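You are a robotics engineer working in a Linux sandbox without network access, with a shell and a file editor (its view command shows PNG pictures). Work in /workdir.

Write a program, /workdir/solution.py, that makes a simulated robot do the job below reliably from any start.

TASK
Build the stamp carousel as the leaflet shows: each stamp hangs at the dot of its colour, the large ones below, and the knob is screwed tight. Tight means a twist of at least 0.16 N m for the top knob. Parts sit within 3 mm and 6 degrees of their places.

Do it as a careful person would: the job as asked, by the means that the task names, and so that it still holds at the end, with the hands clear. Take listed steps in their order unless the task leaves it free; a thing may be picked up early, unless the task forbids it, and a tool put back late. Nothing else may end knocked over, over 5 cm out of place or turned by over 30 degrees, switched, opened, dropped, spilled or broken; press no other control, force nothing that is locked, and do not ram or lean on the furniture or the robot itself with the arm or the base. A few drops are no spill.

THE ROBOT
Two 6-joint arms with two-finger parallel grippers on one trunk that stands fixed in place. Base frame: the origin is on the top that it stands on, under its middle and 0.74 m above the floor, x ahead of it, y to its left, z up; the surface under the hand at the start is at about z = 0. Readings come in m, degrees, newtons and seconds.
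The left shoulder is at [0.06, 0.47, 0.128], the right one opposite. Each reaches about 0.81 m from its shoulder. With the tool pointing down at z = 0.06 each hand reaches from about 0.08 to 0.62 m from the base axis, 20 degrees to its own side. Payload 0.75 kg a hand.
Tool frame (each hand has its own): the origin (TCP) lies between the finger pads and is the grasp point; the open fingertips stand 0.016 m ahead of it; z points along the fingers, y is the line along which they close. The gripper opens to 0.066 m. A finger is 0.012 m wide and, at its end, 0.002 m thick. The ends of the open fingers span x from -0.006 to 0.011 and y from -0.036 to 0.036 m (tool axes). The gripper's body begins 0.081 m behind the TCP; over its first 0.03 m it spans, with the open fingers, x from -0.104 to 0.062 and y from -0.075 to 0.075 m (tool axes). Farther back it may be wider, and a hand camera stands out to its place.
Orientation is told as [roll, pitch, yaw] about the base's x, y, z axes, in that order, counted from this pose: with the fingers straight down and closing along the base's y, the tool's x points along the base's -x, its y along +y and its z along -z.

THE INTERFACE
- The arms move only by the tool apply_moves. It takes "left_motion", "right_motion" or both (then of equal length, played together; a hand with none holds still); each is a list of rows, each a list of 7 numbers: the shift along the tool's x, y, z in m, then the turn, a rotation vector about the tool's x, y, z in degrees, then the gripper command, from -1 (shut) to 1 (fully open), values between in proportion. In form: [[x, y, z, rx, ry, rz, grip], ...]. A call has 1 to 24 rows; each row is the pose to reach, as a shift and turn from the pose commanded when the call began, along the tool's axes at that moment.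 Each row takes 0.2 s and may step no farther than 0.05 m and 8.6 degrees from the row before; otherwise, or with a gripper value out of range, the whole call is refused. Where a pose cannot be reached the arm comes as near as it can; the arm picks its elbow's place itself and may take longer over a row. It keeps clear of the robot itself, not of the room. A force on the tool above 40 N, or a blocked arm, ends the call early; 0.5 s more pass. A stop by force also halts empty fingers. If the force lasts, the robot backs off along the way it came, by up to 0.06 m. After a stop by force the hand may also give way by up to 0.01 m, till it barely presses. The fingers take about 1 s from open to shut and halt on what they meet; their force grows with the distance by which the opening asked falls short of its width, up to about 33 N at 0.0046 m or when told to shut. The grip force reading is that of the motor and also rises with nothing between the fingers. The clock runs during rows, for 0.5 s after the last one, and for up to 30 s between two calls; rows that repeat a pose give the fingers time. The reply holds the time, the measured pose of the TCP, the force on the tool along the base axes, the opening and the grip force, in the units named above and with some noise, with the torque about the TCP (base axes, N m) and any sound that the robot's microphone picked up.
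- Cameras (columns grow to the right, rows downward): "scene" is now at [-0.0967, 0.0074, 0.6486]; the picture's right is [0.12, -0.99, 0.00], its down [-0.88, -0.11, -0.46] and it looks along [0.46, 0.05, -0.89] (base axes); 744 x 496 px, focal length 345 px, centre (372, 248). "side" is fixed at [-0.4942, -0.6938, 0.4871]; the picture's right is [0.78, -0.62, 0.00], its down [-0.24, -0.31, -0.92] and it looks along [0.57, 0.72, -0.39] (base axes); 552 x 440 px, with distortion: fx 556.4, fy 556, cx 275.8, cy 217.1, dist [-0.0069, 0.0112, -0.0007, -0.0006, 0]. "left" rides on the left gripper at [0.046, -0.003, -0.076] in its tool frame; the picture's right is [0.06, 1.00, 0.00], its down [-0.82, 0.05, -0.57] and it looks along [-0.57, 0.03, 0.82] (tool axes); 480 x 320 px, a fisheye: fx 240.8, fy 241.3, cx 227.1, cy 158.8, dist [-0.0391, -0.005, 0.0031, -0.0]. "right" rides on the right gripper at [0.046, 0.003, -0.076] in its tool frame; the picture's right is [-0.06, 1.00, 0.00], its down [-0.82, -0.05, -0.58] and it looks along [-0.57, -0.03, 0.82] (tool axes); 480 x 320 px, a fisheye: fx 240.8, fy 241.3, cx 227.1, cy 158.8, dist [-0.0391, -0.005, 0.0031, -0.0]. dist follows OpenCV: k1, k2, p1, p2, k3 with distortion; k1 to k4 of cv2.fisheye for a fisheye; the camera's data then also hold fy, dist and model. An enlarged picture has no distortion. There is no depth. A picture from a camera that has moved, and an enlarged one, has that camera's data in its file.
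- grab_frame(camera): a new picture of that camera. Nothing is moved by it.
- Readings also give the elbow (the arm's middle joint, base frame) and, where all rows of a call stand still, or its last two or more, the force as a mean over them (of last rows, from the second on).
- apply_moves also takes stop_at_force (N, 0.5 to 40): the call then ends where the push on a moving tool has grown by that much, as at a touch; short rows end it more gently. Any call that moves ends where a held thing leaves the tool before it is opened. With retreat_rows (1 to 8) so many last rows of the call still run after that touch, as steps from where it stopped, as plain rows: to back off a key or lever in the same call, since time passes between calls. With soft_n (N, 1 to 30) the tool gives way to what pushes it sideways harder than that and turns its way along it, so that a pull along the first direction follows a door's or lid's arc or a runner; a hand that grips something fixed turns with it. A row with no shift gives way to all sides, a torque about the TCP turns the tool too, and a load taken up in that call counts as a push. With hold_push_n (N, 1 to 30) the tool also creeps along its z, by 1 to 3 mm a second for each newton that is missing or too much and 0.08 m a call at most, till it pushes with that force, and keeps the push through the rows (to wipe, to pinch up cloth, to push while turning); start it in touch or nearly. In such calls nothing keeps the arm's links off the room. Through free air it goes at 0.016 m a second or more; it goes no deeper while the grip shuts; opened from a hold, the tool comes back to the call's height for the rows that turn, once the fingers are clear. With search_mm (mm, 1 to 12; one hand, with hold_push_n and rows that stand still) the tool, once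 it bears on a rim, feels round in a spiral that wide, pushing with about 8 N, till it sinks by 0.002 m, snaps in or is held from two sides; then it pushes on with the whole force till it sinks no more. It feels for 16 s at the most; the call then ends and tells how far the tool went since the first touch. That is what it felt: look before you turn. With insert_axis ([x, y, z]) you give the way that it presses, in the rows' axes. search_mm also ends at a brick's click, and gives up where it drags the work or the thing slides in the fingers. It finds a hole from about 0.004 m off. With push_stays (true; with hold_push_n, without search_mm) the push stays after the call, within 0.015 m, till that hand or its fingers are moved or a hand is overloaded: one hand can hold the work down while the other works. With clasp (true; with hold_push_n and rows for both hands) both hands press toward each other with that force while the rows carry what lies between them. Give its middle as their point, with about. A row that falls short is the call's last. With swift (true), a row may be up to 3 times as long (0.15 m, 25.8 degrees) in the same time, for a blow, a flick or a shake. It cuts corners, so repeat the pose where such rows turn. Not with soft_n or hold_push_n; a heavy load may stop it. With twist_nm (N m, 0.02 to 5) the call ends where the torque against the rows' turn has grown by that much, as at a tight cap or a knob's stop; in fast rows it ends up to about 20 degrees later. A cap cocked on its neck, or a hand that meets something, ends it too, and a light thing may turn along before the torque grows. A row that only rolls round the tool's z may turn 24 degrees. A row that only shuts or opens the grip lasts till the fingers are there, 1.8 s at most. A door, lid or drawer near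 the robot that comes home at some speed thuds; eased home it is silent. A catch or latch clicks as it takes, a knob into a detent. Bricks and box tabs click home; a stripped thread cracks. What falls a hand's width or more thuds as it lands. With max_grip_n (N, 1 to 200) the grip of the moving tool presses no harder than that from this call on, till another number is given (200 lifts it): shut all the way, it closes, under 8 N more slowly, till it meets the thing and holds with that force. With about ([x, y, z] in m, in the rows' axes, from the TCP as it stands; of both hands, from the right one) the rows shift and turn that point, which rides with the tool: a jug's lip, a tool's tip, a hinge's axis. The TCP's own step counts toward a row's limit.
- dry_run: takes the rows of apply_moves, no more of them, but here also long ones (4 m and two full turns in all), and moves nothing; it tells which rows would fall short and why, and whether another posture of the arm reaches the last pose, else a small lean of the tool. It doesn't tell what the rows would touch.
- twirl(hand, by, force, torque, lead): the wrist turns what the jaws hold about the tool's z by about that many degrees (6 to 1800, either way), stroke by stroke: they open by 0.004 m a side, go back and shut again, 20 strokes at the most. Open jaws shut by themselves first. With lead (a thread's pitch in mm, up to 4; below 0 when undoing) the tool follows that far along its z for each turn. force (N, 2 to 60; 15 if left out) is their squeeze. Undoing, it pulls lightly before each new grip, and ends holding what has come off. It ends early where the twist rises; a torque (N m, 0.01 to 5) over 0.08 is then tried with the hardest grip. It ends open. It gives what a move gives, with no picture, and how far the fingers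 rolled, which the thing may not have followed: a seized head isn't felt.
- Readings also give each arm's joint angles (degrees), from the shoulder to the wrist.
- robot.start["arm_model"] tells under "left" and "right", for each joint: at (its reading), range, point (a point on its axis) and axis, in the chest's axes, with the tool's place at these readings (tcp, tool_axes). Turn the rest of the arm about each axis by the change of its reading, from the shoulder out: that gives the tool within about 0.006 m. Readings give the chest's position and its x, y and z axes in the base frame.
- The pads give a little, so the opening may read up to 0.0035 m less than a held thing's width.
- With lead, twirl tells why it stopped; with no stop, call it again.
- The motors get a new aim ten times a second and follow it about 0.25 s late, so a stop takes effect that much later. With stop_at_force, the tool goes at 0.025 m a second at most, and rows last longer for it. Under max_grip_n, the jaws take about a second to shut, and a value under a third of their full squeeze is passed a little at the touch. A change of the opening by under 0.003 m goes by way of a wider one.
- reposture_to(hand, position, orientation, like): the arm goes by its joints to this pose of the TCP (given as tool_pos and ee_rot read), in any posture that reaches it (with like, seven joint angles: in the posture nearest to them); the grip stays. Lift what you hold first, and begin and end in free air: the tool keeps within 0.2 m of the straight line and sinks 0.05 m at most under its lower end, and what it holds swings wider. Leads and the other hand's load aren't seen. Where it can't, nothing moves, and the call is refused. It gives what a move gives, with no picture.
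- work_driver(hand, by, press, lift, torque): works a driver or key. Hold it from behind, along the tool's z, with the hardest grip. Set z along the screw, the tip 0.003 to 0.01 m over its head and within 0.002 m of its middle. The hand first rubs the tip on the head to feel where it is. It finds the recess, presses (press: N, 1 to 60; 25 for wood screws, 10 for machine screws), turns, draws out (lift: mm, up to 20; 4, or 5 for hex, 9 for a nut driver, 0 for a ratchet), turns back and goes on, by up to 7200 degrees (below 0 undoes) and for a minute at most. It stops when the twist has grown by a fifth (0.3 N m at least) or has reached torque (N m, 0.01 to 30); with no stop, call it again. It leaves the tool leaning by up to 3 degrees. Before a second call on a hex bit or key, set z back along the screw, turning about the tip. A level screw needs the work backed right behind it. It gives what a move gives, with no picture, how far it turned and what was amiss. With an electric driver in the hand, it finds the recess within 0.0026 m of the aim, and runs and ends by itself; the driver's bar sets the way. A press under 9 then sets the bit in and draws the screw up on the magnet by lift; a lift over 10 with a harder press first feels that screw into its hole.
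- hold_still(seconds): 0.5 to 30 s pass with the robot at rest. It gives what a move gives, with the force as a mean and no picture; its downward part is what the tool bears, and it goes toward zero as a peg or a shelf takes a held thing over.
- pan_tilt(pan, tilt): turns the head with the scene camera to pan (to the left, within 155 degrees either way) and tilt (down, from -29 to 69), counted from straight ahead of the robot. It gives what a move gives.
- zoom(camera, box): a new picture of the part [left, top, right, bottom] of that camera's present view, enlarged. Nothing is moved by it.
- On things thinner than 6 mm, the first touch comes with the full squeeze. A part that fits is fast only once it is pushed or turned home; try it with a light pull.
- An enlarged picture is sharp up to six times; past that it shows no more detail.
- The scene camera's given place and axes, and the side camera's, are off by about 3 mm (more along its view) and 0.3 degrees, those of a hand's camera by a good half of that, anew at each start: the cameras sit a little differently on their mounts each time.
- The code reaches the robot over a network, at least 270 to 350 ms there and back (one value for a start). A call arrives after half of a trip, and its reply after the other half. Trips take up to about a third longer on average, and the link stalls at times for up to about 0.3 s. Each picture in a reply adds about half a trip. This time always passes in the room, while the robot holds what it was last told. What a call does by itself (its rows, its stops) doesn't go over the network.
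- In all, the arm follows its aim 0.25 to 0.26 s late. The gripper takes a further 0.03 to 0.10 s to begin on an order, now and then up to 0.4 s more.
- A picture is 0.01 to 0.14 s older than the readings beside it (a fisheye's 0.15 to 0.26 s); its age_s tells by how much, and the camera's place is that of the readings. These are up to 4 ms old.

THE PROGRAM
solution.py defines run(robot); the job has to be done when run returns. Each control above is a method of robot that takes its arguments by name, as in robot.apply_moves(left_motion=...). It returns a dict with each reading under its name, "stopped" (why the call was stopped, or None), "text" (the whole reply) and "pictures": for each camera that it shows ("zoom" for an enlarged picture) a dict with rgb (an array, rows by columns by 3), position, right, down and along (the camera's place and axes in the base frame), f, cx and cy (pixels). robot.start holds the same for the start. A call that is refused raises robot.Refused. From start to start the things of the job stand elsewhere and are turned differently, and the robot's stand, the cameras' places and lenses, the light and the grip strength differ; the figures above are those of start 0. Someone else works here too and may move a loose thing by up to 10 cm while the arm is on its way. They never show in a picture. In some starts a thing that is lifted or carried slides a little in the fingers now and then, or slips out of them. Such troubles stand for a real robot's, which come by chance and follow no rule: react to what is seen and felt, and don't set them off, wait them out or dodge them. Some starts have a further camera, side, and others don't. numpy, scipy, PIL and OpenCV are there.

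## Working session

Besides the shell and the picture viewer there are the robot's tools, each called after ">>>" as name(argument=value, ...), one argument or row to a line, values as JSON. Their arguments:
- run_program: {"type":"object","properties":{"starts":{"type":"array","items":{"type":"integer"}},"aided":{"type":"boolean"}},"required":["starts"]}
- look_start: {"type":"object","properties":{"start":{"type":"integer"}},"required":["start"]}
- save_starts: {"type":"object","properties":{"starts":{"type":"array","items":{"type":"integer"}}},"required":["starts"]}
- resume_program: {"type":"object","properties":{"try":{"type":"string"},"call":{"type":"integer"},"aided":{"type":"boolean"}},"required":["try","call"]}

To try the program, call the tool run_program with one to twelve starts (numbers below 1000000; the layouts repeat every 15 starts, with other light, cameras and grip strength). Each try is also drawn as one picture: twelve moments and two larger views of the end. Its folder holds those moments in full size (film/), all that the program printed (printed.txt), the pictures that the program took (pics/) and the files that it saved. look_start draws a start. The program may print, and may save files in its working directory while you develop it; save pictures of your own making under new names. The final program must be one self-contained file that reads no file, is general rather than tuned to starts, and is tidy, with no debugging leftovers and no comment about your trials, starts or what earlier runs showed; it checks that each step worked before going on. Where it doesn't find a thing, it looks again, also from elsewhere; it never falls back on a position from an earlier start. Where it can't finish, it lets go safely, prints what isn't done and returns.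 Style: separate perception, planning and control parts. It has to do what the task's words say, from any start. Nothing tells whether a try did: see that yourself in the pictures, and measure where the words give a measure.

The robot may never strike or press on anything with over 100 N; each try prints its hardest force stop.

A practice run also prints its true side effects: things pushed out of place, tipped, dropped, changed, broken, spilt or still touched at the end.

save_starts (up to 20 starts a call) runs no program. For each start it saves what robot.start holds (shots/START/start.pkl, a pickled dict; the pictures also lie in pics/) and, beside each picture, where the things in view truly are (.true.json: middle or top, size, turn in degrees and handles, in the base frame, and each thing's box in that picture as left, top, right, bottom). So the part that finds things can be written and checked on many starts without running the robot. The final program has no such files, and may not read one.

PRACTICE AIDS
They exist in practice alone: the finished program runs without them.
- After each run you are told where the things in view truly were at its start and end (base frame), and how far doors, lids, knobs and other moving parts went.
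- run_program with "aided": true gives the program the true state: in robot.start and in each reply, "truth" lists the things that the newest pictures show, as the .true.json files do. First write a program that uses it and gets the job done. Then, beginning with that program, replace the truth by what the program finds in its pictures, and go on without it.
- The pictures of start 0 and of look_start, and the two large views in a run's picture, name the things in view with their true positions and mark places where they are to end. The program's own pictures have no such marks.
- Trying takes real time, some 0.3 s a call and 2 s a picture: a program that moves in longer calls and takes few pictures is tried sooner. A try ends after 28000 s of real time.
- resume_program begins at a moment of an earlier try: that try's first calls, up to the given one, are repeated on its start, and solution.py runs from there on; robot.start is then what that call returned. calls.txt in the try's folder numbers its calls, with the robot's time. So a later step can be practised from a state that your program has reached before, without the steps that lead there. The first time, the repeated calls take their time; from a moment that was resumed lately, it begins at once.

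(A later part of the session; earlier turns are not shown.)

```bash
cd /workdir; cat src/70_arm.py src/75_handling.py
```

```text
# =============================================================================
# Control: one arm with its gripper and camera
# =============================================================================

OPEN_WIDTH = 0.066


class Setback(Exception):
    """A step did not work as planned."""


class Arm:
    """Moves a hand to true poses, making up for sag and friction in the joints."""

    SAG = np.array([0, -0.165, -0.19, -0.5, -0.6, 0]) * DEG
    FRICTION = np.array([0.26, 0.14, 0.04, 0.05, 0.1, 0.12]) * DEG
    FRICTION_PER_LOAD = np.array([0, 0.078, 0.12, 0, 0, 0]) * DEG

    def __init__(self, robot, world, hand):
        self.robot, self.world, self.hand = robot, world, hand
        self.tool, self.camera = world.tools[hand], world.cameras[hand]
        self.chain = self.tool.chain
        self.command = self.tool.reading
        self.in_step = False
        self.opening = OPEN_WIDTH
        self.trim = np.zeros(6)
        self.twist = 0.0

    @property
    def pose(self):
        return self.tool.pose

    @property
    def load(self):
        return next((part for part in self.world.parts if part.parent is self.tool), None)

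    def upheld(self, q, drive=0):
        """The angles to command so that joints that move in the sense of drive come to rest at q."""
        load = self.chain.loads(q)
        return q + self.SAG * load + drive * (self.FRICTION + self.FRICTION_PER_LOAD * abs(load))

    def resync(self):
        """Makes the commanded pose known again; only in free air."""
        if not self.in_step:
            pose = self.chain.pose(self.upheld(self.tool.q))
            angles = Rotation.from_matrix(pose.R @ TOOL_DOWN).as_euler("xyz", degrees=True)
            self.tool.read(self.robot.reposture_to(hand=self.hand, position=pose.p.tolist(),
                                                   orientation=angles.tolist()))
            self.command, self.in_step = pose, True

    def rows(self, commands):
        """The argument that gives the robot poses as the motors read them, one row each."""
        grip = float(np.clip(2 * self.opening / OPEN_WIDTH - 1, -1, 1))
        rows, last = [], np.zeros(3)
        for pose in commands:
            step = self.command.inv() @ pose
            short_way = rotvec(step.R) / DEG
            last = min(short_way, short_way - 360 * unit(short_way), key=lambda v: norm(v - last))
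            rows.append([*step.p.tolist(), *last.tolist(), grip])
        return {f"{self.hand}_motion": rows}

    def hindrance(self, reply, commands):
        """What a reply tells of a row that failed, if any; that row's posture is then barred."""
        failed = re.search(r"(?:stopped in |\()row (\d+)(?:: .*short by| \().*", reply["text"])
        if failed:
            self.tool.barred.append(self.chain.joints(commands[:int(failed[1])][-1]))
        return reply.get("stopped") or (failed and f"the {self.hand} arm falls short {failed[0]}")

    def send(self, commands, **options):
        """Plays poses, and raises a setback if the move is cut short or the load is lost."""
        for batch in itertools.batched(commands, 24):
            reply = self.robot.apply_moves(**self.rows(batch), **options)
            self.tool.read(reply)
            self.command = batch[-1]
            self.twist = -np.dot(reply[f"{self.hand}_ft_torque"], self.tool.reading.axis)
            trouble = self.hindrance(reply, batch)
            if trouble or norm(self.command.p - self.tool.reading.p) > 0.04:
                trouble = trouble or f"the {self.hand} arm has not followed"
                self.command, self.in_step = self.chain.pose(self.upheld(self.tool.q)), False
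            if (part := self.load) and not self.feels(part):
                trouble = f"the {part.name} slipped out of the {self.hand} hand"
                self.world.lose(part)
                self.opening = opening_for(part)
            if trouble:
                self.tool.read(self.robot.apply_moves(**self.rows([self.command])))
                raise Setback(trouble)

    @contextmanager
    def leaving_by(self, way):
        """Backs the hand out through the poses of way() if what is done within fails."""
        try:
            yield
        except Setback:
            self.glide(*way())
            raise

    def follow(self, path, **options):
        """Goes through motor angles, one row each."""
        commands, last, drive = [self.command], self.tool.q, np.zeros(6)
        for q in path:
            drive = np.clip(drive + (q - last) / (0.04 * DEG), -1, 1)
            aim = self.chain.pose(self.upheld(q, drive) + self.trim)
            commands += commands[-1].towards(aim, 0.045, 8.4 * DEG)
            last = q
        self.send(commands[1:], **options)

    def travel(self, goal, margin=0.015):
        """Goes to a pose by a way that keeps the hand and its load clear."""
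        width = self.tool.width if self.load else max(self.tool.width, self.opening)
        for _ in range(5):
            corners = Planner(self.world, self.hand, width, self.load, margin=margin).route(goal)
            path = [q for a, b in itertools.pairwise([self.tool.q, *corners])
                    if abs(b - a).max() > 1e-6
                    for q in joint_steps(self.chain, a, b, 0.025, 7 * DEG)]
            if not path or self.can_follow(path):
                return self.follow(path)
        raise Setback(f"the {self.hand} arm finds no way")

    def can_follow(self, path):
        poses = [self.chain.pose(self.upheld(q)) for q in path[::-(len(path) // 24 + 1)][::-1]]
        return not self.hindrance(self.robot.dry_run(**self.rows(poses)), poses)

    def glide(self, *poses, pace=0.008, **options):
        """Goes along straight lines through poses, at most pace metres a row."""
        self.follow([self.tool.joints(pose) for a, b in itertools.pairwise([self.pose, *poses])
                     for pose in a.towards(b, pace, 5 * DEG)], **options)

    def settle(self, pose, point, sideways, upright, tries=3):
        """Nudges a point of the tool to within so many mm of its place; how far off it stays."""
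        goal = pose(point)
        for _ in range(tries):
            now = self.pose
            miss, askew = goal - now(point), now.step_to(pose)[3:]
            if (norm(miss[:2]) < sideways * MM and abs(miss[2]) < upright * MM
                    and norm(askew) < 1.2 * DEG):
                break
            askew *= max(0, 1 - 0.25 * DEG / max(norm(askew), 1e-9))
            q = self.tool.joints(now.turned(askew, now(point)) + miss)
            self.follow([q])
            self.trim = np.clip(0.8 * self.trim + 0.2 * (q - self.tool.q), -0.3 * DEG, 0.3 * DEG)
        return norm(goal - self.pose(point))

    def roll(self, degrees):
        """Turns the wrist about the fingers' axis."""
        steps = np.linspace(0, degrees, 2 + int(abs(degrees) / 20))[1:]
        self.send([self.command @ Pose(R=turn(UP * step * DEG)) for step in steps])

    def grip(self, opening, force=None):
        self.opening = opening
        self.send([self.command], **({"max_grip_n": force} if force else {}))

    def feels(self, part):
        """Whether the fingers stand about as far apart as a part is wide."""
        return abs(self.tool.width / MM + 1 - part.kind.grip_width) < 4

    def holds_well(self):
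        """Whether the load sits in the fingers about as it is meant to."""
        part = self.load
        askew = min(norm(part.local.axis - leaning(0, lean * DEG)[2]) for lean in part.kind.leans)
        slid = norm(self.pose.inv()(part.handle) - part.kind.pad)
        return isinstance(part, Wheel) or (askew < 12 * DEG and slid < 7 * MM)


# =============================================================================
# Control: finding, taking and putting down parts
# =============================================================================

FIRM_GRIP = 25
LIGHT_GRIP = 6


class Handler:
    """Finds, takes and puts down parts with both arms."""

    def __init__(self, robot):
        self.robot, self.world = robot, World(robot)
        self.arms = {hand: Arm(robot, self.world, hand) for hand in self.world.tools}
        self.spots = []
        self.stamp_arm = None

    def nearest_arm(self, point):
        return min(self.arms.values(), key=lambda arm: norm(point - arm.chain.shoulder))

    def park(self, but=None):
        """Takes hands out of each other's way and out of the head's view of the parts."""
        for arm in self.arms.values():
            towards = -np.sign(arm.chain.shoulder[1]) * 25 * DEG
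            goal = Pose(flat(arm.chain.shoulder) + 0.25 * heading(towards) + UP * 0.18,
                        leaning(towards, 0))
            if arm.load:
                goal = carrying(arm.load.local, Pose(flat(goal.p) + UP * 0.1), towards)
            if arm is not but and norm(goal.p - arm.pose.p) > 0.02:
                arm.travel(goal, margin=0.025)
                arm.resync()

    # -- looking

    def survey(self):
        """Finds the parts with the head, and lets each hand find its own true place from them."""
        world = self.world
        self.robot.pan_tilt(pan=0, tilt=68)
        for _ in range(2):
            if world.leaflet.lost:
                world.find_leaflet(world.overhead.view())
            world.search_table(undisturbed=True)
            if world.leaflet.lost or world.missing:
                self.park()
        self.find(world.foot)
        for arm in self.arms.values():
            self.orient(arm)
        self.note_places()

    def orient(self, arm):
        world = self.world
        world.sight_fingers(arm.hand)
        parts = [part for part in world.kit if part.loose and part.bearer
                 and self.nearest_arm(part.pose.p) is arm] or [world.foot]
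        towards = bearing(np.mean([part.pose.p for part in parts], axis=0) - arm.chain.shoulder)
        self.park(but=arm)
        for height in (0.135, 0.18):
            arm.travel(Pose(flat(arm.chain.shoulder) + 0.235 * heading(towards) + UP * height,
                            leaning(towards, -8 * DEG)), margin=0.035)
            arm.resync()
            if world.sight(arm.camera.view(), *parts, least=0.45):
                return
        raise Setback(f"the {arm.hand} hand does not see the parts")

    def note_places(self):
        """Notes the pegs, and the level spots that parts leave free for putting others down."""
        world = self.world
        world.fixtures += [(PEG, part.pose) for part in (world.short_sleeve, world.long_sleeve,
                                                         *world.wheels) if part.loose]
        homes = [stamp.pose.p for wheel in world.wheels for stamp in wheel.stamps if stamp.loose]
        if not homes:
            raise Setback("no stamp shows")
        self.spots = [(0, home) for home in homes]
        if world.large_wheel.loose:
            self.spots += [(3, world.large_wheel.pose(0.045 * heading(k))) for k in range(6)]
        self.stamp_arm = self.nearest_arm(np.mean(homes, axis=0))

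    def take_stock(self, parts):
        """Counts those parts as lost that are no longer at their places."""
        if self.world.unseen(parts):
            self.park()
            for part in self.world.unseen(parts):
                self.world.lose(part)

    def find(self, *wanted):
        """Looks for missing parts with the head; if none of the wanted shows, with the hands too."""
        world = self.world
        if world.missing:
            self.park()
            world.search()
        places = [flat(part.pose.p) for part in (wanted[0], world.foot)]
        for place, arm in itertools.product(places, self.arms.values()):
            for pose in lookouts(world, arm.hand, place):
                if not all(part.lost for part in wanted):
                    return
                self.spot_from(arm, pose, place)
        if all(part.lost for part in wanted):
            raise Setback(f"the {wanted[0].name} is nowhere to be seen")

    def spot_from(self, arm, pose, place):
        if not arm.load:
            self.park(but=arm)
            arm.travel(pose, margin=0.025)
            self.world.spot(arm.camera.view(), self.world.missing, place + UP * BOARD_TOP / 2, 0.12)

    def look_closer(self, part):
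        """Looks at a toppled part from the side, for the height and the way that it lies."""
        arm = self.nearest_arm(part.middle)
        if "tube" in part.shape.pieces and part.pose.axis @ (part.middle - arm.chain.shoulder) < 0:
            part.turn_over()
        self.park(but=arm)
        for pose in lookouts(self.world, arm.hand, part.middle):
            arm.travel(pose, margin=0.02)
            if self.world.sight(arm.camera.view(part.skin, 0.02), part, slack=part.sway(3, 4)):
                return

    def check_load(self, arm, view):
        """Looks how the held part sits in the fingers."""
        part = arm.load
        part.loosen(part.sway(0.3, 0.5))
        if not any(self.world.sight(view, part, slack=part.sway(*slack), least=0.5)
                   for slack in ((3, 6), (5, 15))):
            raise Setback(f"the {part.name} does not show in the fingers")

    # -- taking and putting down

    def fetch(self, part, goal, arms):
        """Gets a part into one of some arms, held so that it can be stood at a point; that arm.

        A part that lies awkwardly, or beyond these arms, is first stood on a free spot.
        """
        world, kind, goals = self.world, part.kind, [(0, goal)]
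        for _ in range(3):
            if part.held:
                arm = self.arms[part.parent.hand]
                if arm in arms and arm.holds_well():
                    return arm
                self.set_down(arm)
            self.find(part)
            if part.fitted:
                raise Setback(f"the {part.name} has dropped into its place")
            if not part.standing:
                self.look_closer(part)
            direct = (part.standing or "tube" in part.shape.pieces) and plan_grasp(
                world, [arm.hand for arm in arms], part, kind.leans, goals)
            plan = direct or plan_grasp(world, self.arms, part, (*kind.leans, 25, 45, -25), self.spots)
            if not plan:
                world.lose(part)
                break
            arm = self.arms[plan[0]]
            self.take(arm, part, plan[1])
            if direct:
                return arm
            self.set_down(arm)
        raise Setback(f"there is no way to take the {part.name}")

    def take(self, arm, part, pose, lift=0.022):
        """Takes a part with the tool at a pose, corrected by a look from just above."""
        grasp = pose.inv() @ part.pose
        self.park(but=arm)
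        arm.opening = opening_for(part)
        arm.travel(pose + HOVER)
        slack = spread([4, 4, 0.1], [0.1, 0.1, 3 * (isinstance(part, Wheel) or not part.standing)])
        if not self.world.sight(arm.camera.view(part.skin, 0.012), part, slack=slack):
            self.world.lose(part)
            raise Setback(f"the {part.name} is not where it was")
        pose = part.pose @ grasp.inv()
        with arm.leaving_by(lambda: [pose + HOVER]):
            arm.glide(pose + UP * 0.5 * MM)
            arm.settle(pose, part.kind.pad, 1.3, 1.3)
            arm.grip(0, FIRM_GRIP)
            if not arm.feels(part):
                arm.grip(max(opening_for(part), arm.tool.width + 8 * MM))
                self.world.lose(part)
                raise Setback(f"the fingers missed the {part.name}")
            part.attach(arm.tool)
            part.local = part.local + [0, -arm.pose.inv()(part.handle)[1], 0]
            part.loosen(part.sway(0.7, 1))
            arm.glide(arm.pose + UP * lift, pace=0.006)

    def set_down(self, arm):
        """Stands the held part on the best free spot."""
        part = arm.load
        self.park(but=arm)
        _, towards, spot = Planner(self.world, arm.hand, opening_for(part), part).best_goal(
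            [(dislike + norm(spot - part.pose.p), spot) for dislike, spot in self.spots])
        arm.travel(carrying(part.local, Pose(spot + HOVER), towards))
        with suppress(Setback):
            self.check_load(arm, arm.camera.view(part.skin, 0.015))
        pose = carrying(part.local, Pose(spot - UP * 0.5 * MM), towards)
        arm.glide(pose + UP * 6 * MM)
        arm.glide(pose, pace=0.003)
        part.attach(self.world.table)
        part.local = Pose(flat(part.pose.p) + UP * spot[2],
                          turn(swing(part.pose.axis, UP)) @ part.pose.R)
        part.loosen(spread([1.5, 1.5, 0.5], 0))
        arm.grip(opening_for(part))
        arm.glide(arm.pose + UP * 0.02 + arm.pose.axis * -0.02)
```

```bash
cd /workdir; cat src/80_steps.py
```

```text
# =============================================================================
# Control: the steps of the leaflet
# =============================================================================


class Threader:
    """Puts sleeves, wheels and the knob over the post."""

    OVERLAP = 7.5 * MM

    def __init__(self, handler):
        self.handler, self.world, self.foot = handler, handler.world, handler.world.foot
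        self.arm = self.part = self.towards = self.aside = None

    def at(self, height, aside=(0, 0, 0)):
        """The tool's pose that has the held part on the post's line at a height."""
        return carrying(self.part.local, Pose(self.foot.pose(UP * height) + aside), self.towards)

    def look(self):
        """Sees the held part and the post's tip from the hand and from the head."""
        world, tip = self.world, self.foot.pose(UP * POST_TOP)
        view = self.arm.camera.view([tip + UP * 0.045, tip - UP * 0.02], 0.025)
        self.handler.check_load(self.arm, view)
        seen = world.sight(view, self.foot, slack=spread([2, 2, 0], 0))
        if world.small_wheel.fitted:
            seen = world.sight_wheel(view, world.small_wheel) or seen
        else:
            world.sight(world.overhead.view(self.part.skin, 0.01), self.part)
        if not seen and not isinstance(self.part, Wheel):
            raise Setback(f"the post does not show under the {self.part.name}")

    def start(self, part):
        """Gets a part's bore over the post's tip."""
        handler, world, foot = self.handler, self.world, self.foot
        arm = handler.fetch(part, foot.pose(UP * (POST_TOP + 0.008)), handler.arms.values())
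        self.arm, self.part = arm, part
        foot.loosen(spread([1, 1, 0], 0))
        world.sight(world.overhead.view(foot.skin, 0.005), foot, slack=spread([5, 5, 0], 0))
        self.towards = Planner(world, arm.hand, load=part, ignoring=[foot]).best_facing(
            Pose(foot.pose(UP * (POST_TOP + 0.01))))[1]
        arm.travel(self.at(POST_TOP + 0.022))
        self.check_load()
        for _ in range(2):
            arm.glide(self.at(POST_TOP + 0.007))
            for _ in range(2):
                self.look()
                arm.settle(self.at(POST_TOP + 0.006), part.local.p, 1.0, 2, tries=2)
            with arm.leaving_by(self.way_up):
                if self.feel_in():
                    return
            arm.glide(*self.way_up())
        raise Setback(f"the {part.name} does not go over the post")

    def feel_in(self):
        """Comes down on the tip and rubs round in a spiral till the part sinks; whether it did."""
        spiral = [(0.8 + 0.11 * a) * MM * heading(a) for a in np.arange(27) * 40 * DEG]
        for asides in [[np.zeros(3)], *itertools.batched(spiral, 3)]:
            self.arm.glide(*(self.at(POST_TOP - self.OVERLAP, a) for a in asides), pace=0.003)
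            self.aside = np.mean(asides, axis=0)
            if self.started:
                self.check_load()
                break
        return self.started

    @property
    def started(self):
        bottom = self.foot.pose.inv()(self.part.pose.p)
        return bottom[2] < POST_TOP - 4 * MM and norm(bottom[:2]) < 5 * MM

    def check_load(self):
        self.handler.check_load(self.arm, self.arm.camera.view(self.part.skin, 0.01))

    def way_up(self):
        return [self.arm.pose + UP * max(POST_TOP + 0.015 - self.part.pose.p[2], 0.01)]

    def thread(self, part):
        """Leads a sleeve or wheel down the post in a light grip, and sees that it is seated."""
        world, foot = self.world, self.foot
        self.start(part)
        arm = self.arm
        clearance = Planner(world, arm.hand, opening_for(part), ignoring=[part], margin=0.003)
        heights = np.arange(part.kind.seat + 3, 160, 3) * MM
        lowest = max([heights[0]] + [h + 3 * MM for h in heights
                                     if clearance.cost(self.at(h)) > UNFIT])
        with arm.leaving_by(self.way_up):
            arm.grip(0, LIGHT_GRIP)
            self.lower(lowest)
        seat = Pose(UP * part.kind.seat * MM, turn(UP * (part.pose.yaw - foot.pose.yaw)))
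        part.place(foot, seat, spread(0.2, [0.4, 0.4, 4 * isinstance(part, Wheel)]))
        arm.grip(opening_for(part))
        back = -unit(flat(arm.pose.axis))
        arm.glide(arm.pose + 0.02 * back + UP * 0.01, arm.pose + 0.05 * back + UP * 0.035, pace=0.012)
        self.handler.park()
        if not world.sight(world.overhead.view(part.skin, 0.01), part, least=0.45):
            world.lose(part)
            raise Setback(f"the {part.name} does not show on its seat")

    def stand_knob(self):
        """Leaves the knob standing on the start of its thread."""
        knob = self.world.knob
        self.start(knob)
        knob.place(self.foot, Pose(UP * KNOB.seat * MM), spread([0.4, 0.4, 1.5], [1, 1, 0]))
        self.arm.grip(opening_for(knob))
        self.arm.glide(self.arm.pose + HOVER)

    def lower(self, lowest):
        """Goes down in short stretches, feeling sideways where the part catches."""
        catches = 0
        while (height := self.part.pose.p[2]) > lowest + 5 * MM:
            if catches > 6:
                self.arm.grip(0, FIRM_GRIP)
                raise Setback(f"the {self.part.name} sticks on the post")
            stretch = 0.007 if catches else 0.012 if height > 0.16 else 0.03
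            feeler = 2 * MM * heading(2.5 * catches) * (catches > 0)
            goal = max(lowest, height - stretch)
            self.arm.glide(self.at(goal, self.aside + feeler), pace=0.005)
            if height > 0.16:
                self.check_load()
            catches = catches + 1 if self.part.pose.p[2] > goal + 3.5 * MM else 0


class Hanger:
    """Hangs the stamps of one wheel."""

    def __init__(self, handler, wheel):
        self.handler, self.world, self.wheel = handler, handler.world, wheel
        self.arm = handler.stamp_arm
        self.plan = Hanging(self.world, self.arm.hand, wheel)
        self.stamp = self.towards = None

    def at(self, *where):
        return carrying(self.stamp.local, self.plan.place(*where), self.towards)

    def look(self):
        """Sees the held stamp and the wheel in one picture."""
        view = self.arm.camera.view([self.wheel.pose.p, *self.stamp.skin], 0.025)
        if self.stamp.held:
            self.handler.check_load(self.arm, view)
        if not self.world.sight_wheel(view, self.wheel):
            raise Setback(f"the {self.wheel.name} does not stand as expected")
        return view

    def way_out(self):
        if not self.stamp.held:
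            return [self.arm.pose + HOVER]
        angle = wrap(bearing(self.stamp.pose.p - self.wheel.pose.p) - self.plan.station)
        return [self.at(angle, self.wheel.plate.seat + 2 * MM), self.at(angle, self.plan.outside)]

    def choose(self):
        """The stamp to hang next, to set straight, or to turn the wheel by."""
        world, wheel = self.world, self.wheel
        undone = [stamp for stamp in wheel.stamps if not wheel.holds(stamp)]
        in_hand = [stamp for stamp in undone if stamp.held] or [s for s in undone if s.fitted]
        if not in_hand:
            self.handler.take_stock([s for each in world.wheels for s in each.stamps if s.loose])
            self.handler.find(*undone)
        cost, stamp = self.plan.next_stamp(in_hand or [s for s in undone if not s.lost])
        if cost < UNFIT:
            return stamp
        if stamp.held:
            self.handler.set_down(self.handler.arms[stamp.parent.hand])
        crank = self.plan.crank(stamp)
        if crank is None:
            raise Setback(f"the slot of the {stamp.name} cannot be reached")
        return crank

    def hang_next(self):
        handler, arm, plan, wheel = self.handler, self.arm, self.plan, self.wheel
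        stamp = self.stamp = self.choose()
        in_slot = stamp.fitted
        if in_slot:
            grasp = plan_grasp(self.world, [arm.hand], stamp, stamp.kind.leans)
            if not grasp:
                raise Setback(f"the {stamp.name} cannot be taken on the wheel")
            handler.take(arm, stamp, grasp[1], lift=6 * MM)
        else:
            handler.fetch(stamp, plan.place(0, plan.outside, 0.05).p, [arm])
        later = [other for other in wheel.stamps if other is not stamp and not wheel.holds(other)]
        seat, entry, release = wheel.plate.seat, plan.angle(stamp), plan.release_angle(stamp, later)
        planner = Planner(self.world, arm.hand, load=stamp, ignoring=[wheel, *wheel.stamps])
        self.towards = planner.best_facing(
            plan.place(release, seat, 0), plan.place((entry + release) / 2, seat),
            plan.place(entry, seat), plan.place(entry, seat if in_slot else plan.outside))[1]
        if not in_slot:
            self.line_up()
        with arm.leaving_by(self.way_out):
            self.slide_home(release)
        self.let_go()

    def line_up(self):
        """Brings the stamp's neck before the mouth of its slot."""
        arm, plan, stamp = self.arm, self.plan, self.stamp
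        arm.travel(self.at(plan.angle(stamp), plan.outside))
        self.look()
        mouth = self.at(plan.angle(stamp), self.wheel.plate.radius + 7 * MM)
        arm.glide(mouth)
        arm.settle(mouth, stamp.local(UP * 0.024), 1.5, 2)

    def slide_home(self, release):
        """Slides the neck in over the lips, turns the wheel with it, and lowers the head."""
        arm, plan, stamp, seat = self.arm, self.plan, self.stamp, self.wheel.plate.seat
        entry = plan.angle(stamp)
        arm.glide(*(self.at(angle, seat + 2.5 * MM) for angle in np.linspace(entry, release, 9)),
                  self.at(release, seat + 0.8 * MM, 6 * MM), pace=0.006)
        self.wheel.spin(release - entry)
        self.look()
        if norm(stamp.misfit[:2]) > 7 * MM:
            raise Setback(f"the {stamp.name} has not gone into its slot")
        release = plan.angle(stamp)
        arm.settle(self.at(release, seat + 0.5 * MM, 5 * MM), stamp.local(UP * HEAD_BOTTOM), 0.9, 2)
        arm.glide(self.at(release, seat + 0.5 * MM, 0), pace=0.003)

    def let_go(self):
        arm, stamp = self.arm, self.stamp
        stamp.attach(self.wheel)
        stamp.loosen(stamp.sway(1, 1.5))
        arm.grip(opening_for(stamp))
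        arm.glide(arm.pose + UP * 0.028, pace=0.012)
        if not self.world.sight(self.look(), stamp, slack=stamp.sway(2, 5), least=0.5):
            self.world.lose(stamp)
        if not self.wheel.holds(stamp):
            raise Setback(f"the {stamp.name} does not hang right")


class Tightener:
    """Screws down the knob that stands on the post."""

    STROKE = 160
    HOME = 171.2 * MM
    TWIST = 0.3

    def __init__(self, handler):
        self.handler, self.world, self.knob = handler, handler.world, handler.world.knob
        self.arm = handler.nearest_arm(self.knob.handle)
        self.drags = []

    def round_knob(self, R):
        """The tool's pose, with axes near R, that is in line with the post and about the knob."""
        R = turn(swing(R[:, 2], -UP)) @ R
        return Pose(self.knob.handle - R @ KNOB.pad, R)

    def look(self):
        """Sees the knob, against the small wheel; how high it stands on the post."""
        world, knob = self.world, self.knob
        view = self.arm.camera.view(world.small_wheel.skin, 0.005)
        world.foot.loosen(spread([1, 1, 0], [0, 0, 2]))
        knob.loosen(spread([0.1, 0.1, 1], 0.2))
        world.sight_wheel(view, world.small_wheel)
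        if not world.sight(view, knob, slack=knob.sway(2, 3)):
            world.lose(knob)
            raise Setback("the knob does not show on the post")
        return knob.local.p[2]

    def pull_tight(self):
        """Turns on in small steps with a firm grip while the knob resists; whether it got tight."""
        arm, twists = self.arm, []
        arm.grip(0, FIRM_GRIP + 5)
        while len(twists) < 2 or (np.mean(twists[-2:]) > 0.06 and len(twists) < 24):
            arm.roll(3)
            twists.append(arm.twist - np.median(self.drags))
            if sum(twists[-3:]) / 3 >= self.TWIST:
                return True
        return False

    def run_down(self):
        """Turns the knob in a grip light enough to slip at the end, then pulls it tight."""
        arm, heights = self.arm, []
        for stroke in range(1, 25):
            stalled = stroke % 6 == 0 and heights[-1] > max(heights[-5] - 0.7 * MM, self.HOME)
            if not stalled:
                arm.grip((KNOB.grip_width + 10) * MM)
            arm.roll(-self.STROKE / 2 - arm.tool.q[5] / DEG)
            self.drags.append(abs(arm.twist))
            heights.append(self.look())
            arm.settle(self.round_knob(arm.pose.R), KNOB.pad, 1.2, 1.5)
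            if heights[-1] < self.HOME and self.pull_tight():
                return
            arm.grip(0, LIGHT_GRIP)
            arm.roll(self.STROKE / 2 - arm.tool.q[5] / DEG)
        raise Setback("the knob does not get tight")

    def tighten(self):
        arm, knob = self.arm, self.knob
        axes = leaning(bearing(knob.handle - arm.chain.shoulder), 0)
        self.handler.park(but=arm)
        arm.opening = opening_for(knob)
        arm.travel(self.round_knob(axes) + HOVER)
        self.look()
        try:
            arm.glide(self.round_knob(axes))
            self.run_down()
        finally:
            arm.grip(opening_for(knob))
            arm.glide(arm.pose + HOVER)
```

```bash
cd /workdir; cat src/35_parts.py; cat dev/e8.py dev/hook.py dev/lib.py dev/ed.py
```

```text
def dome(radius, z, flat_radius, top):
    return [(flat_radius + (radius - flat_radius) * np.cos(a), z + (top - z) * np.sin(a))
            for a in np.linspace(0, np.pi / 2, 5)]


def stamp_shape(head, base):
    return Shape(head=Lathe([(head - 0.5, 33.5), (head, 34), *dome(head, 48.2, head - 4.2, 52.3),
                             (0.1, 53)]),
                 neck=Lathe([(4, 14.2), (4, 33.5)]),
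                 base=Lathe([(base, 3), (base, 11.3), (base - 1.2, 12.6), (4, 14.2)]),
                 sole=Lathe([(base - 1, 0), (base - 1, 3)]))


def sleeve_shape(length):
    return Shape(tube=Lathe([(9.4, 0), (9.9, 0.5), (9.9, length - 0.5), (9.4, length)]),
                 bore=ring(5.15, length))


def wheel_shape(radius, slots, seat, dot_circle, dot):
    dots = {f"dot{k}": ring(dot, 4, dot_circle * heading(2 * np.pi * k / slots), 1.6)
            for k in range(slots)}
    return Shape(plate=Plate(radius, slots, seat, 4, 4.55, 5.3, 6.75),
                 hub=Lathe([(9.75, 4), (9.75, 20)]), bore=ring(5.15, 20), **dots)


def leaflet_shape():
    """The sheet, known by its lower edge, its plan view and its drawings of the foot."""
    angles = np.linspace(0, 2 * np.pi, 25)
    ovals = [np.c_[x + a * np.cos(angles), y + b * np.sin(angles), 0 * angles]
             for x, y, a, b in ((49.5, -100.5, 34, 34), (204, 152, 13.5, 21), (204, 50.5, 13.5, 21))]
    points, ways = zip(polyline([(4, -210, 0), (4, 210, 0)], 9), *(polyline(o, 4) for o in ovals))
    return Shape(sheet=Box((0, -212, -40), (305, 212, -1)),
                 drawing=Curve(np.vstack(points), np.vstack(ways)))


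def hand_shape(width):
    """The gripper at an opening, in the tool's frame."""
    pieces = dict(rail=Box((-30, -75, -115), (30, 75, -72)),
                  wrist=Box((-35, -35, -200), (35, 35, -115)),
                  camera=Box((30, -22, -120), (62, 22, -70)),
                  bracket=Box((-75, -23, -140), (-30, 23, -112)),
                  bracket_end=Box((-104, -23, -135), (-75, 23, -96)))
    for side, (tip, root) in itertools.product((1, -1), itertools.pairwise(range(0, 90, 11))):
        pieces[f"finger {side} {tip}"] = Box(
            (-0.36 * root, side * (width / 2 / MM + 0.1 * tip), 16 - root),
            (7.5 + 0.2 * root, side * (width / 2 / MM + 0.44 * root), 16 - tip))
    return Shape(**pieces)


def upright(*yaws):
    return [Pose(R=turn(UP * yaw * DEG)) for yaw in yaws or (0,)]


def lying(height, dip, span=360):
    """Stances of a round part on its side, its origin at height mm, its top end dip degrees down."""
    return [yaw @ Pose(UP * height * MM, turn([0, (90 + dip) * DEG, 0]))
            for yaw in upright(*range(0, span, 12))]


PAINTS = {"red": (0.82, 0.22, 0.2), "orange": (1.0, 0.55, 0.2), "yellow": (1.0, 0.86, 0.24),
          "green": (0.27, 0.6, 0.25), "teal": (0.25, 0.78, 0.76), "blue": (0.22, 0.38, 0.8),
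          "purple": (0.52, 0.31, 0.71), "pink": (0.98, 0.6, 0.74), "white": (1.0, 1.0, 1.0),
          "brass": (0.66, 0.47, 0.19), "silver": (0.67, 0.59, 0.47), "wood": (0.92, 0.76, 0.48)}


@dataclass(eq=False)
class Kind:
    """A sort of part. Lengths in mm, leans of the fingers in degrees."""

    name: str
    shape: Shape
    stances: list
    toppled: list = ()
    colours: tuple = (None,)
    seat: float = 0
    grip_height: float = 0
    grip_width: float = 0
    leans: tuple = ()
    pinch: tuple = (2.4, 0, 10.5)

    @property
    def pad(self):
        """The point of the tool at which the part's handle is held."""
        return np.array(self.pinch) * MM


LARGE_STAMP = Kind("large stamp", stamp_shape(11.4, 16), upright(), lying(17.3, 7.1),
                   ("red", "orange", "yellow", "green", "teal", "blue", "purple", "pink"),
                   seat=40.5, grip_height=43.5, grip_width=22.8, leans=(10, 0, -12))
SMALL_STAMP = Kind("small stamp", stamp_shape(8.4, 10), upright(), lying(10.5, 2.5),
                   ("white", "red", "yellow", "green", "blue"),
                   seat=118.5, grip_height=43.5, grip_width=16.8, leans=(10, 0, -12))
SHORT_SLEEVE = Kind("short sleeve", sleeve_shape(48), upright(), lying(9.9, 0, 180), ("brass",),
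                    seat=22, grip_height=38, grip_width=19.8, leans=(32,))
LONG_SLEEVE = Kind("long sleeve", sleeve_shape(58), upright(), lying(9.9, 0, 180), ("silver",),
                   seat=90, grip_height=44, grip_width=19.8, leans=(28,))
LARGE_WHEEL = Kind("large wheel", wheel_shape(82, 8, 66.75, 46.2, 7.55), upright(*range(0, 45, 3)),
                   seat=70, grip_height=14, grip_width=19.5, leans=(25, 20))
SMALL_WHEEL = Kind("small wheel", wheel_shape(50, 5, 37.75, 23.2, 5.55), upright(*range(0, 72, 6)),
                   seat=148, grip_height=14, grip_width=19.5, leans=(20,))
KNOB = Kind("knob",
            Shape(stem=Lathe([(8.4, 0), (8.9, 0.5), (8.9, 13.4)]),
                  cap=Lathe([(9.4, 13.4), (13.8, 17.5), *dome(13.8, 26.1, 10.6, 30.4), (0.1, 31)])),
            upright(), lying(13.8, 0) + lying(8.6, -15.6), ("brass",),
            seat=174, grip_height=23, grip_width=27.6, leans=(0, 12, -10, 20),
            pinch=(0, 0, 3))
FOOT = Kind("foot",
            Shape(disc=Lathe([(62, 0), (62, 7.6), (60.5, 9.1), (40, 14), (16, 18)], 3),
                  collar=Lathe([(16, 18), (14, 22)], 2),
                  post=Lathe([(5, 22), (5, 168), (4, 169)], 2),
                  thread=Lathe([(4, 169), (4, 180), (3, 181)], 0.6),
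                  tip=ring(3, 181, pitch=0.6)),
            upright())
LEAFLET = Kind("leaflet", leaflet_shape(),
               [yaw @ Pose(R=turn([0, -59.5 * DEG, 0])) for yaw in upright(*range(-14, 15, 2))])
POST_TOP = 181 * MM
BOARD_TOP = 8 * MM
HEAD_BOTTOM = 33.5 * MM
PEG = Shape(peg=Lathe([(4.5, 0), (4.5, 10)]))
MAST = [(Shape(base=Lathe([(53, 0), (53, 50)]), joint=Lathe([(48, 50), (48, 108)])), Pose()),
        (Shape(pole=Lathe([(22, 0), (22, 400)])), Pose([0, 0, 0.1], turn([0, -16 * DEG, 0])))]


class Fingers:
    """Both fingers at an opening, in the tool's frame, as their hand's camera sees them."""

    CORNERS = np.array([(-22.3, 5.79, -42), (-1.42, -0.05, 15.67), (6.07, 0, 15.71),
                        (8.36, 1.45, 16), (16, 18.26, -22)])
    middle, size = np.zeros(3), 0.2

    def __init__(self, width):
        self.sides = [(self.CORNERS + [0, width / 2 / MM, 0]) * [1, side, 1] for side in (1, -1)]

    def edges(self, eye):
        lines = [polyline(part, 1.5) for c in self.sides for part in (c[:3], c[3:])]
        points = np.vstack([line[0] for line in lines])
        return points, np.vstack([line[1] for line in lines]), np.full(len(points), "finger")

    def hides(self, points, eye):
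        hidden = np.zeros(len(points), bool)
        for corners in self.sides:
            c = corners * MM - eye
            walls = unit(np.cross(c[[0, 1, 3]], c[[1, 2, 4]]))
            walls *= np.sign(walls @ (c[0] + c[4]))[:, None]
            hidden |= (unit(points - eye) @ walls.T > -0.012).all(1)
        return hidden & ((np.abs(points[:, 1]) > self.sides[0][2, 1] * MM - 2 * MM)
                         | (points[:, 2] > 0.01) | (points[:, 0] < 0))




def experiment(job):
    rng=np.random.default_rng(int(np.asarray(_S['robot'].start['left_wrist_force']).dot([1e3,1e4,1e5])+_S['robot'].start['left_tool_pos'][0]*1e7)%2**31)
    fate={p.name:(rng.random()<(PROB if 'stamp' in p.name else PROB2),rng.random()) for p in job.world.kit}
    follow=Arm.follow; travel=Arm.travel; flag=[0]
    def tr(self,*a,**k):
        flag[0]=1
        try: return travel(self,*a,**k)
        finally: flag[0]=0
    def fo(self,path,**k):
        p=self.load
        if flag[0] and p and fate[p.name][0] and len(path)>2:
            n=int(fate[p.name][1]**1.5*len(path)); fate[p.name]=(0,0)
            if n: follow(self,path[:n])
            log('  >> INJECT',p.name,P(p.pose))
            self.robot.apply_moves(**{self.hand+'_motion':[[0,0,0,0,0,0,2*(p.kind.grip_width+8)/66-1]]})
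            path=path[n:]
        return follow(self,path,**k)
    Arm.follow=fo; Arm.travel=tr
    job.run()
PROB,PROB2=0.25,0.0


# ---- development hooks
import pickle as _pk, os as _os, time as _time, traceback as _tb, io as _io, base64 as _b64, zlib as _zl
np.set_printoptions(suppress=True,linewidth=200,precision=2)
_S={'n':0,'call':0,'clock':0}
def _rec(*x):
    with open('rec.pkl','ab') as f: _pk.dump(_plain(x),f)
_NAMES={id(v.shape):k for k,v in list(globals().items()) if isinstance(v,Kind)}
_NAMES.update({id(s):'MAST%d'%k for k,(s,p) in enumerate(MAST)})
_NAMES[id(PEG)]='PEG'
_hs=hand_shape
def hand_shape(w):
    s=_hs(w); s._w=w; return s
def _plain(x):
    if isinstance(x,Pose): return {'_':'Pose','p':x.p,'R':x.R}
    if isinstance(x,Shape): return {'_':'Shape','w':x._w} if hasattr(x,'_w') else {'_':'Shape','n':_NAMES.get(id(x))}
    if isinstance(x,Fingers): return {'_':'Fingers','w':x.sides[0][2,1]*2e-3}
    if isinstance(x,(list,tuple)): return type(x)(_plain(y) for y in x)
    if isinstance(x,dict): return {k:_plain(v) for k,v in x.items()}
    return x
def log(*a):
    with open('log.txt','a') as f: print('[%d %.0fs]'%(_S['call'],_S['clock']),*a,file=f)
def P(p): return '%s tilt %.1f yaw %.1f'%(np.round(p.p*1e3,1),p.tilt/DEG,p.yaw/DEG)
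def TR(part):
    T=[t for t in (_S['robot'].truth or []) if part.kind.name in t['name']]
    if not T: return ''
    t=min(T,key=lambda t:norm(t['centre']-part.middle)); d=(part.middle-t['centre'])*1e3
    return 'err %s true tilt %s'%(np.round(d,1),t['tilt']) if norm(d)<25 else 'no truth'
_vi=View.__init__
def _vinit(self,picture,camera=None):
    _vi(self,picture,camera); self._id=picture.get('_id')
View.__init__=_vinit
_fit=fit_pose
def fit_pose(view,things,guess,cov,screens=(),*a,**k):
    t=_time.process_time(); f=_fit(view,things,guess,cov,screens,*a,**k); _S['n']+=1
    _rec('fit',_S['n'],getattr(view,'_id',None),view.pose,list(things),guess,cov,list(screens),f.pose,f.share,a,k)
    s=f.step
    if k.get('tries')!=1: log('      fit',_S['n'],view.camera.name,_NAMES.get(id(things[0][0]),'?'),len(things),'share %.2f n %d'%(f.share,f.support),np.round(s[:3]*1e3,1),np.round(s[3:]/DEG,1),'chi %.0f'%(s@np.linalg.solve(cov,s)),'%.1fs'%(_time.process_time()-t))
    f._n=_S['n']; return f
class _Robot:
    def __init__(s,r):
        s._r=r; s.start=r.start; s.Refused=r.Refused; s.truth=r.start.get('truth'); _S['robot']=s
        for k,p in r.start.get('pictures',{}).items(): p['_id']='s'+k
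        _rec('start',dict(r.start))
    def __getattr__(s,name):
        def f(**kw):
            try: r=getattr(s._r,name)(**kw)
            except s.Refused as e: log('REFUSED',name,e); raise
            _S['call']+=1; _S['clock']=r.get('clock',_S['clock']); s.last=r
            if r.get('truth'): s.truth=r['truth']
            for p in r.get('pictures',{}).values():
                p['_id']=_S['call']; q=dict(p); q['rgb']=cv2.imencode('.jpg',np.asarray(p['rgb']),[1,96,cv2.IMWRITE_JPEG_SAMPLING_FACTOR,cv2.IMWRITE_JPEG_SAMPLING_FACTOR_444])[1].tobytes(); _rec('pic',_S['call'],kw,q)
            _rec('call',_S['call'],name,kw,{k:v for k,v in r.items() if k!='pictures' and 'of its own' not in k})
            odd=[l for l in r['text'].split('\n') if not l.startswith(('clock','left_','right_','chest','head pan','stops so far','hardest','every row')) and 'joints allow' not in l and 'of its own' not in l and l.strip()]
            if odd and name not in('grab_frame','zoom'): log('  >>',name,' | '.join(odd)[:600])
            return r
        return f
_send=Arm.send
def _send2(self,commands,**o):
    q0=self.tool.q
    try: _send(self,commands,**o)
    finally:
        F=_S['robot'].last.get(self.hand+'_wrist_force')
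        _rec('move',_S['call'],self.hand,q0,self.chain.joints(commands[-1]),self.tool.q,self.in_step and not o,self.chain.loads(self.tool.q),self.pose,F,self.tool.width)
Arm.send=_send2
def _wrap(cls,name,after=None,before=None):
    if not hasattr(cls,name): return
    g=getattr(cls,name)
    def f(self,*a,**k):
        if before: before(self,*a,**k)
        c=_S['call']; t=_time.process_time(); r=g(self,*a,**k); _S['dc']=_S['call']-c; _S['dt']=_time.process_time()-t
        if after: after(r,self,*a,**k)
        return r
    setattr(cls,name,f)
def _st(A): return 'F %s w %.1f'%(_S['robot'].last.get(A.hand+'_wrist_force'),A.tool.width*1e3)+(' load %s %s'%(P(A.load.pose),TR(A.load)) if A.load else '')
_wrap(Arm,'settle',lambda r,A,pose,point,*a,**k: _S['dc'] and log('    settle',_S['dc'],np.round((A.pose(point)-pose(point))*1e3,1),'trim',A.trim/DEG))
_wrap(Arm,'glide',lambda r,A,*p,**k: log('    glide miss',np.round((A.pose.p-p[-1].p)*1e3,1),_st(A)))
_wrap(Arm,'travel',lambda r,A,p,**k: log('    travel',A.hand,np.round(p.p*1e3),'miss',np.round((A.pose.p-p.p)*1e3,1),'q',np.round(A.tool.q/DEG),_st(A)))
_wrap(Arm,'grip',lambda r,A,*a,**k: log('    grip',a,_S['robot'].last.get(A.hand+'_grasp_force'),_st(A)))
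def _route(r,p,goal):
    Q=[p.tool.q,*r]; log('    route',[np.round(p.tool.pose_at(q).p*1e3).tolist() for q in r[:2]],'worst',[round(float(p.costs(joint_steps(p.chain,a,b,.011,6*DEG)).max()),1) for a,b in zip(Q,Q[1:])],'%.1fs'%_S['dt'])
_wrap(Planner,'route',_route)
_wrap(World,'enter',lambda r,W,v,part,fit,cov: log('  found',part.name,'fit',fit._n,'%.2f'%W.merit(v,part,fit),P(part.pose),TR(part)))
def _sighted(r,W,v,*parts,**k):
    p=parts[0]
    if len(parts)>1: log('    offsets',v.camera.name,getattr(v.camera.parent,'offsets',np.zeros(1))/DEG)
    elif not r: log('    UNSEEN',p.name,v.camera.name)
    elif isinstance(p.parent,Wheel):
        d=p.local(UP*HEAD_BOTTOM)-UP*HEAD_BOTTOM-p.parent.hook(p); s=p.parent.slot(p); log('    hung',p.name,v.camera.name,'rad/tan/z',np.round(np.array([d@s,d@np.cross(UP,s),d[2]])*1e3,1),'tilt %.1f'%(p.local.tilt/DEG),TR(p))
    elif p.held: log('    held',p.name,v.camera.name,np.round((p.local(UP*p.kind.grip_height*MM)-p.kind.pad)*1e3,1),np.round(p.local.axis[:2]/DEG,1),TR(p))
    else: log('    seen',p.name,v.camera.name,P(p.pose),TR(p))
_wrap(World,'sight',_sighted)
class _Pk(_pk.Pickler):
    def persistent_id(s,x):
        if isinstance(x,_Robot): return 'robot'
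        if isinstance(x,type) and globals().get(x.__name__) is x and x.__module__==Pose.__module__: return x.__name__
        if isinstance(x,Kind): return _NAMES[id(x.shape)]
        if isinstance(x,Shape): n=_NAMES[id(x)]; return n if n=='PEG' else 'MAST[%s][0]'%n[4:] if n[:4]=='MAST' else n+'.shape'
        if isinstance(x,Plate): return ('LARGE' if x.slots==8 else 'SMALL')+'_WHEEL.shape.pieces["plate"]'
        if isinstance(x,np.ndarray) and x.ndim==3: return 'None'
class _Un(_pk.Unpickler):
    def persistent_load(s,x): return _S['robot'] if x=='robot' else eval(x)
def _snap(name):
    def f(job,*a,**k):
        b=_io.BytesIO(); _Pk(b).dump(job); _rec('state',_S['call'],_zl.compress(b.getvalue())); log('==',name,*[getattr(x,'name',getattr(x,'hand',x)) for x in a])
    return f
for _n in ('thread','hang_next','inspect','start_knob','recover','tighten','finish'): _wrap(Job,_n,before=_snap(_n))
for _n in ('orient','take','set_down','look_closer','spot_from'): _wrap(Handler,_n,before=lambda s,*a,_n=_n,**k: log('  --',_n,*[getattr(x,'name',getattr(x,'hand','')) for x in a]))
_wrap(Arm,'roll',lambda r,A,d: log('    roll %.0f twist %.2f'%(d,A.twist),[(t['centre'][:2],t['yaw']) for t in (_S['robot'].truth or [])[:1]]))
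_wrap(World,'lose',lambda r,W,p: log('  LOSE',p.name,P(p.pose),TR(p)))
def _sb(self,m): Exception.__init__(self,m); log('SETBACK',m)
Setback.__init__=_sb
_M=[]
_wrap(World,'match',lambda r,W,v,p,*a,**k: _M.append('%s:%d %.2f/%d'%(''.join(w[:2] for w in p.name.split()[:2]),r._n,r.share,r.support)))
_wrap(World,'unseen',lambda r,W,p: log('    stock',*_M),lambda *a: _M.clear())
def run(robot):
    R=_Robot(robot)
    try:
        if '_STATE' in globals(): _S['call']=_CALL; job=_Un(_io.BytesIO(_zl.decompress(_b64.b64decode(_STATE)))).load()
        else: job=Job(R)
        globals().get('experiment',Job.run)(job); _snap('end')(job)
    except Exception: log(_tb.format_exc()); print(_tb.format_exc()[-300:])
    log('cpu',_time.process_time())
import sys,glob,pickle
sys.path.insert(0,'/workdir/dev')
for _f in sorted(glob.glob('/workdir/src/*.py')): exec(compile(open(_f).read(),_f,'exec'))
from ut import *
np.set_printoptions(suppress=True,linewidth=200,precision=2)
def draw(view,fits,s=1,gamma=0.7):
    im=(255*(view.rgb/255.)**gamma).astype(np.uint8)
    im=cv2.resize(im,None,fx=s,fy=s,interpolation=cv2.INTER_CUBIC)
    for f in fits if isinstance(fits,list) else [fits]:
        o=f.outline if isinstance(f,Fit) else f
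        if o is None: continue
        h=f.hits if isinstance(f,Fit) else np.ones(len(o))
        for (u,v),k in zip((o.pixels+.5)*s-.5,h):
            cv2.circle(im,(int(round(u*16)),int(round(v*16))),10,(0,255,0) if k>.5 else (255,0,0),-1,cv2.LINE_AA,4)
    return im
def _un(x):
    if isinstance(x,dict):
        k=x.get('_')
        if k=='Pose': return Pose(x['p'],x['R'])
        if k=='Shape': return hand_shape(x['w']) if 'w' in x else PEG if x['n']=='PEG' else MAST[int(x['n'][4:])][0] if x['n'].startswith('MAST') else globals().get(x['n']).shape
        if k=='Fingers': return Fingers(x['w'])
        if k=='obj':
            o=object.__new__(globals()[x['c']]); o.__dict__.update(_un(x['d'])); return o
        return {a:_un(b) for a,b in x.items()}
    if isinstance(x,(list,tuple)): return type(x)(_un(y) for y in x)
    return x
class Run:
    def __init__(s,name):
        s.dir=sorted(glob.glob(f'/workdir/runs/*{name}'))[-1]; s.pics={}; s.fits={}; s.calls={}; s.moves=[]; s.other=[]; s.kw={}
        with open(s.dir+'/rec.pkl','rb') as f:
            while True:
                try: e=pickle.load(f)
                except Exception: break
                if e[0]=='start': s.start=e[1]; s.pics.update({'s'+k:p for k,p in e[1].get('pictures',{}).items()})
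                elif e[0]=='pic': s.pics[e[1]]=e[3]; s.kw[e[1]]=e[2]
                elif e[0]=='fit': s.fits[e[1]]=e[2:]
                elif e[0]=='call': s.calls[e[1]]=e[2:]
                elif e[0]=='move': s.moves.append(_un(e[1:]))
                else: s.other.append(_un(e))
    def pic(s,i):
        p=dict(s.pics[i])
        if isinstance(p['rgb'],bytes): p['rgb']=cv2.imdecode(np.frombuffer(p['rgb'],np.uint8),1)
        return p
    def fit(s,n):
        i,vp,things,guess,cov,screens,pose,share,a,k=_un(s.fits[n])
        v=View(s.pic(i)); v.pose=vp
        return v,things,guess,cov,screens,pose
    def overlay(s,n,scale=1,refit=False):
        v,things,guess,cov,screens,pose=s.fit(n)
        if refit: pose=fit_pose(v,things,guess,cov,screens).pose
        o=Outline(v,[(a,pose@b,*c) for a,b,*c in things],screens)
        if len(o):
            off,sure=o.offsets(v,2); f=Fit(pose,cov,o,np.zeros(6),None,(abs(off)<1.3)*np.minimum(1,2*sure))
        else: f=Fit(pose,cov,o)
        im=draw(v,f,scale)
        if v.size[0]==480: im=im[::-1,::-1].copy()
        cv2.putText(im,'%d @%s %.2f'%(n,s.fits[n][0],f.share),(3,16),0,.55,(0,255,255),2); return im
def state(run,call):
    import io,zlib
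    class U(pickle.Unpickler):
        def persistent_load(s,x): return None if x=='robot' else eval(x)
    r=run if isinstance(run,Run) else Run(run)
    e=[e for e in r.other if e[0]=='state' and e[1]==call][0]
    j=U(io.BytesIO(zlib.decompress(e[2]))).load()
    for t in j.world.tools.values(): t.__dict__.setdefault('barred',[])
    return j
def sub(f,a,b):
    f='/workdir/'+f; s=open(f).read(); assert s.count(a)==1,(f,a[:60],s.count(a)); open(f,'w').write(s.replace(a,b))
def cut(f,a,b,new):
    f='/workdir/'+f; s=open(f).read(); assert s.count(a)==1,(f,a,s.count(a)); i=s.index(a); j=s.index(b,i+1) if b else len(s); open(f,'w').write(s[:i]+new+s[j:])
```

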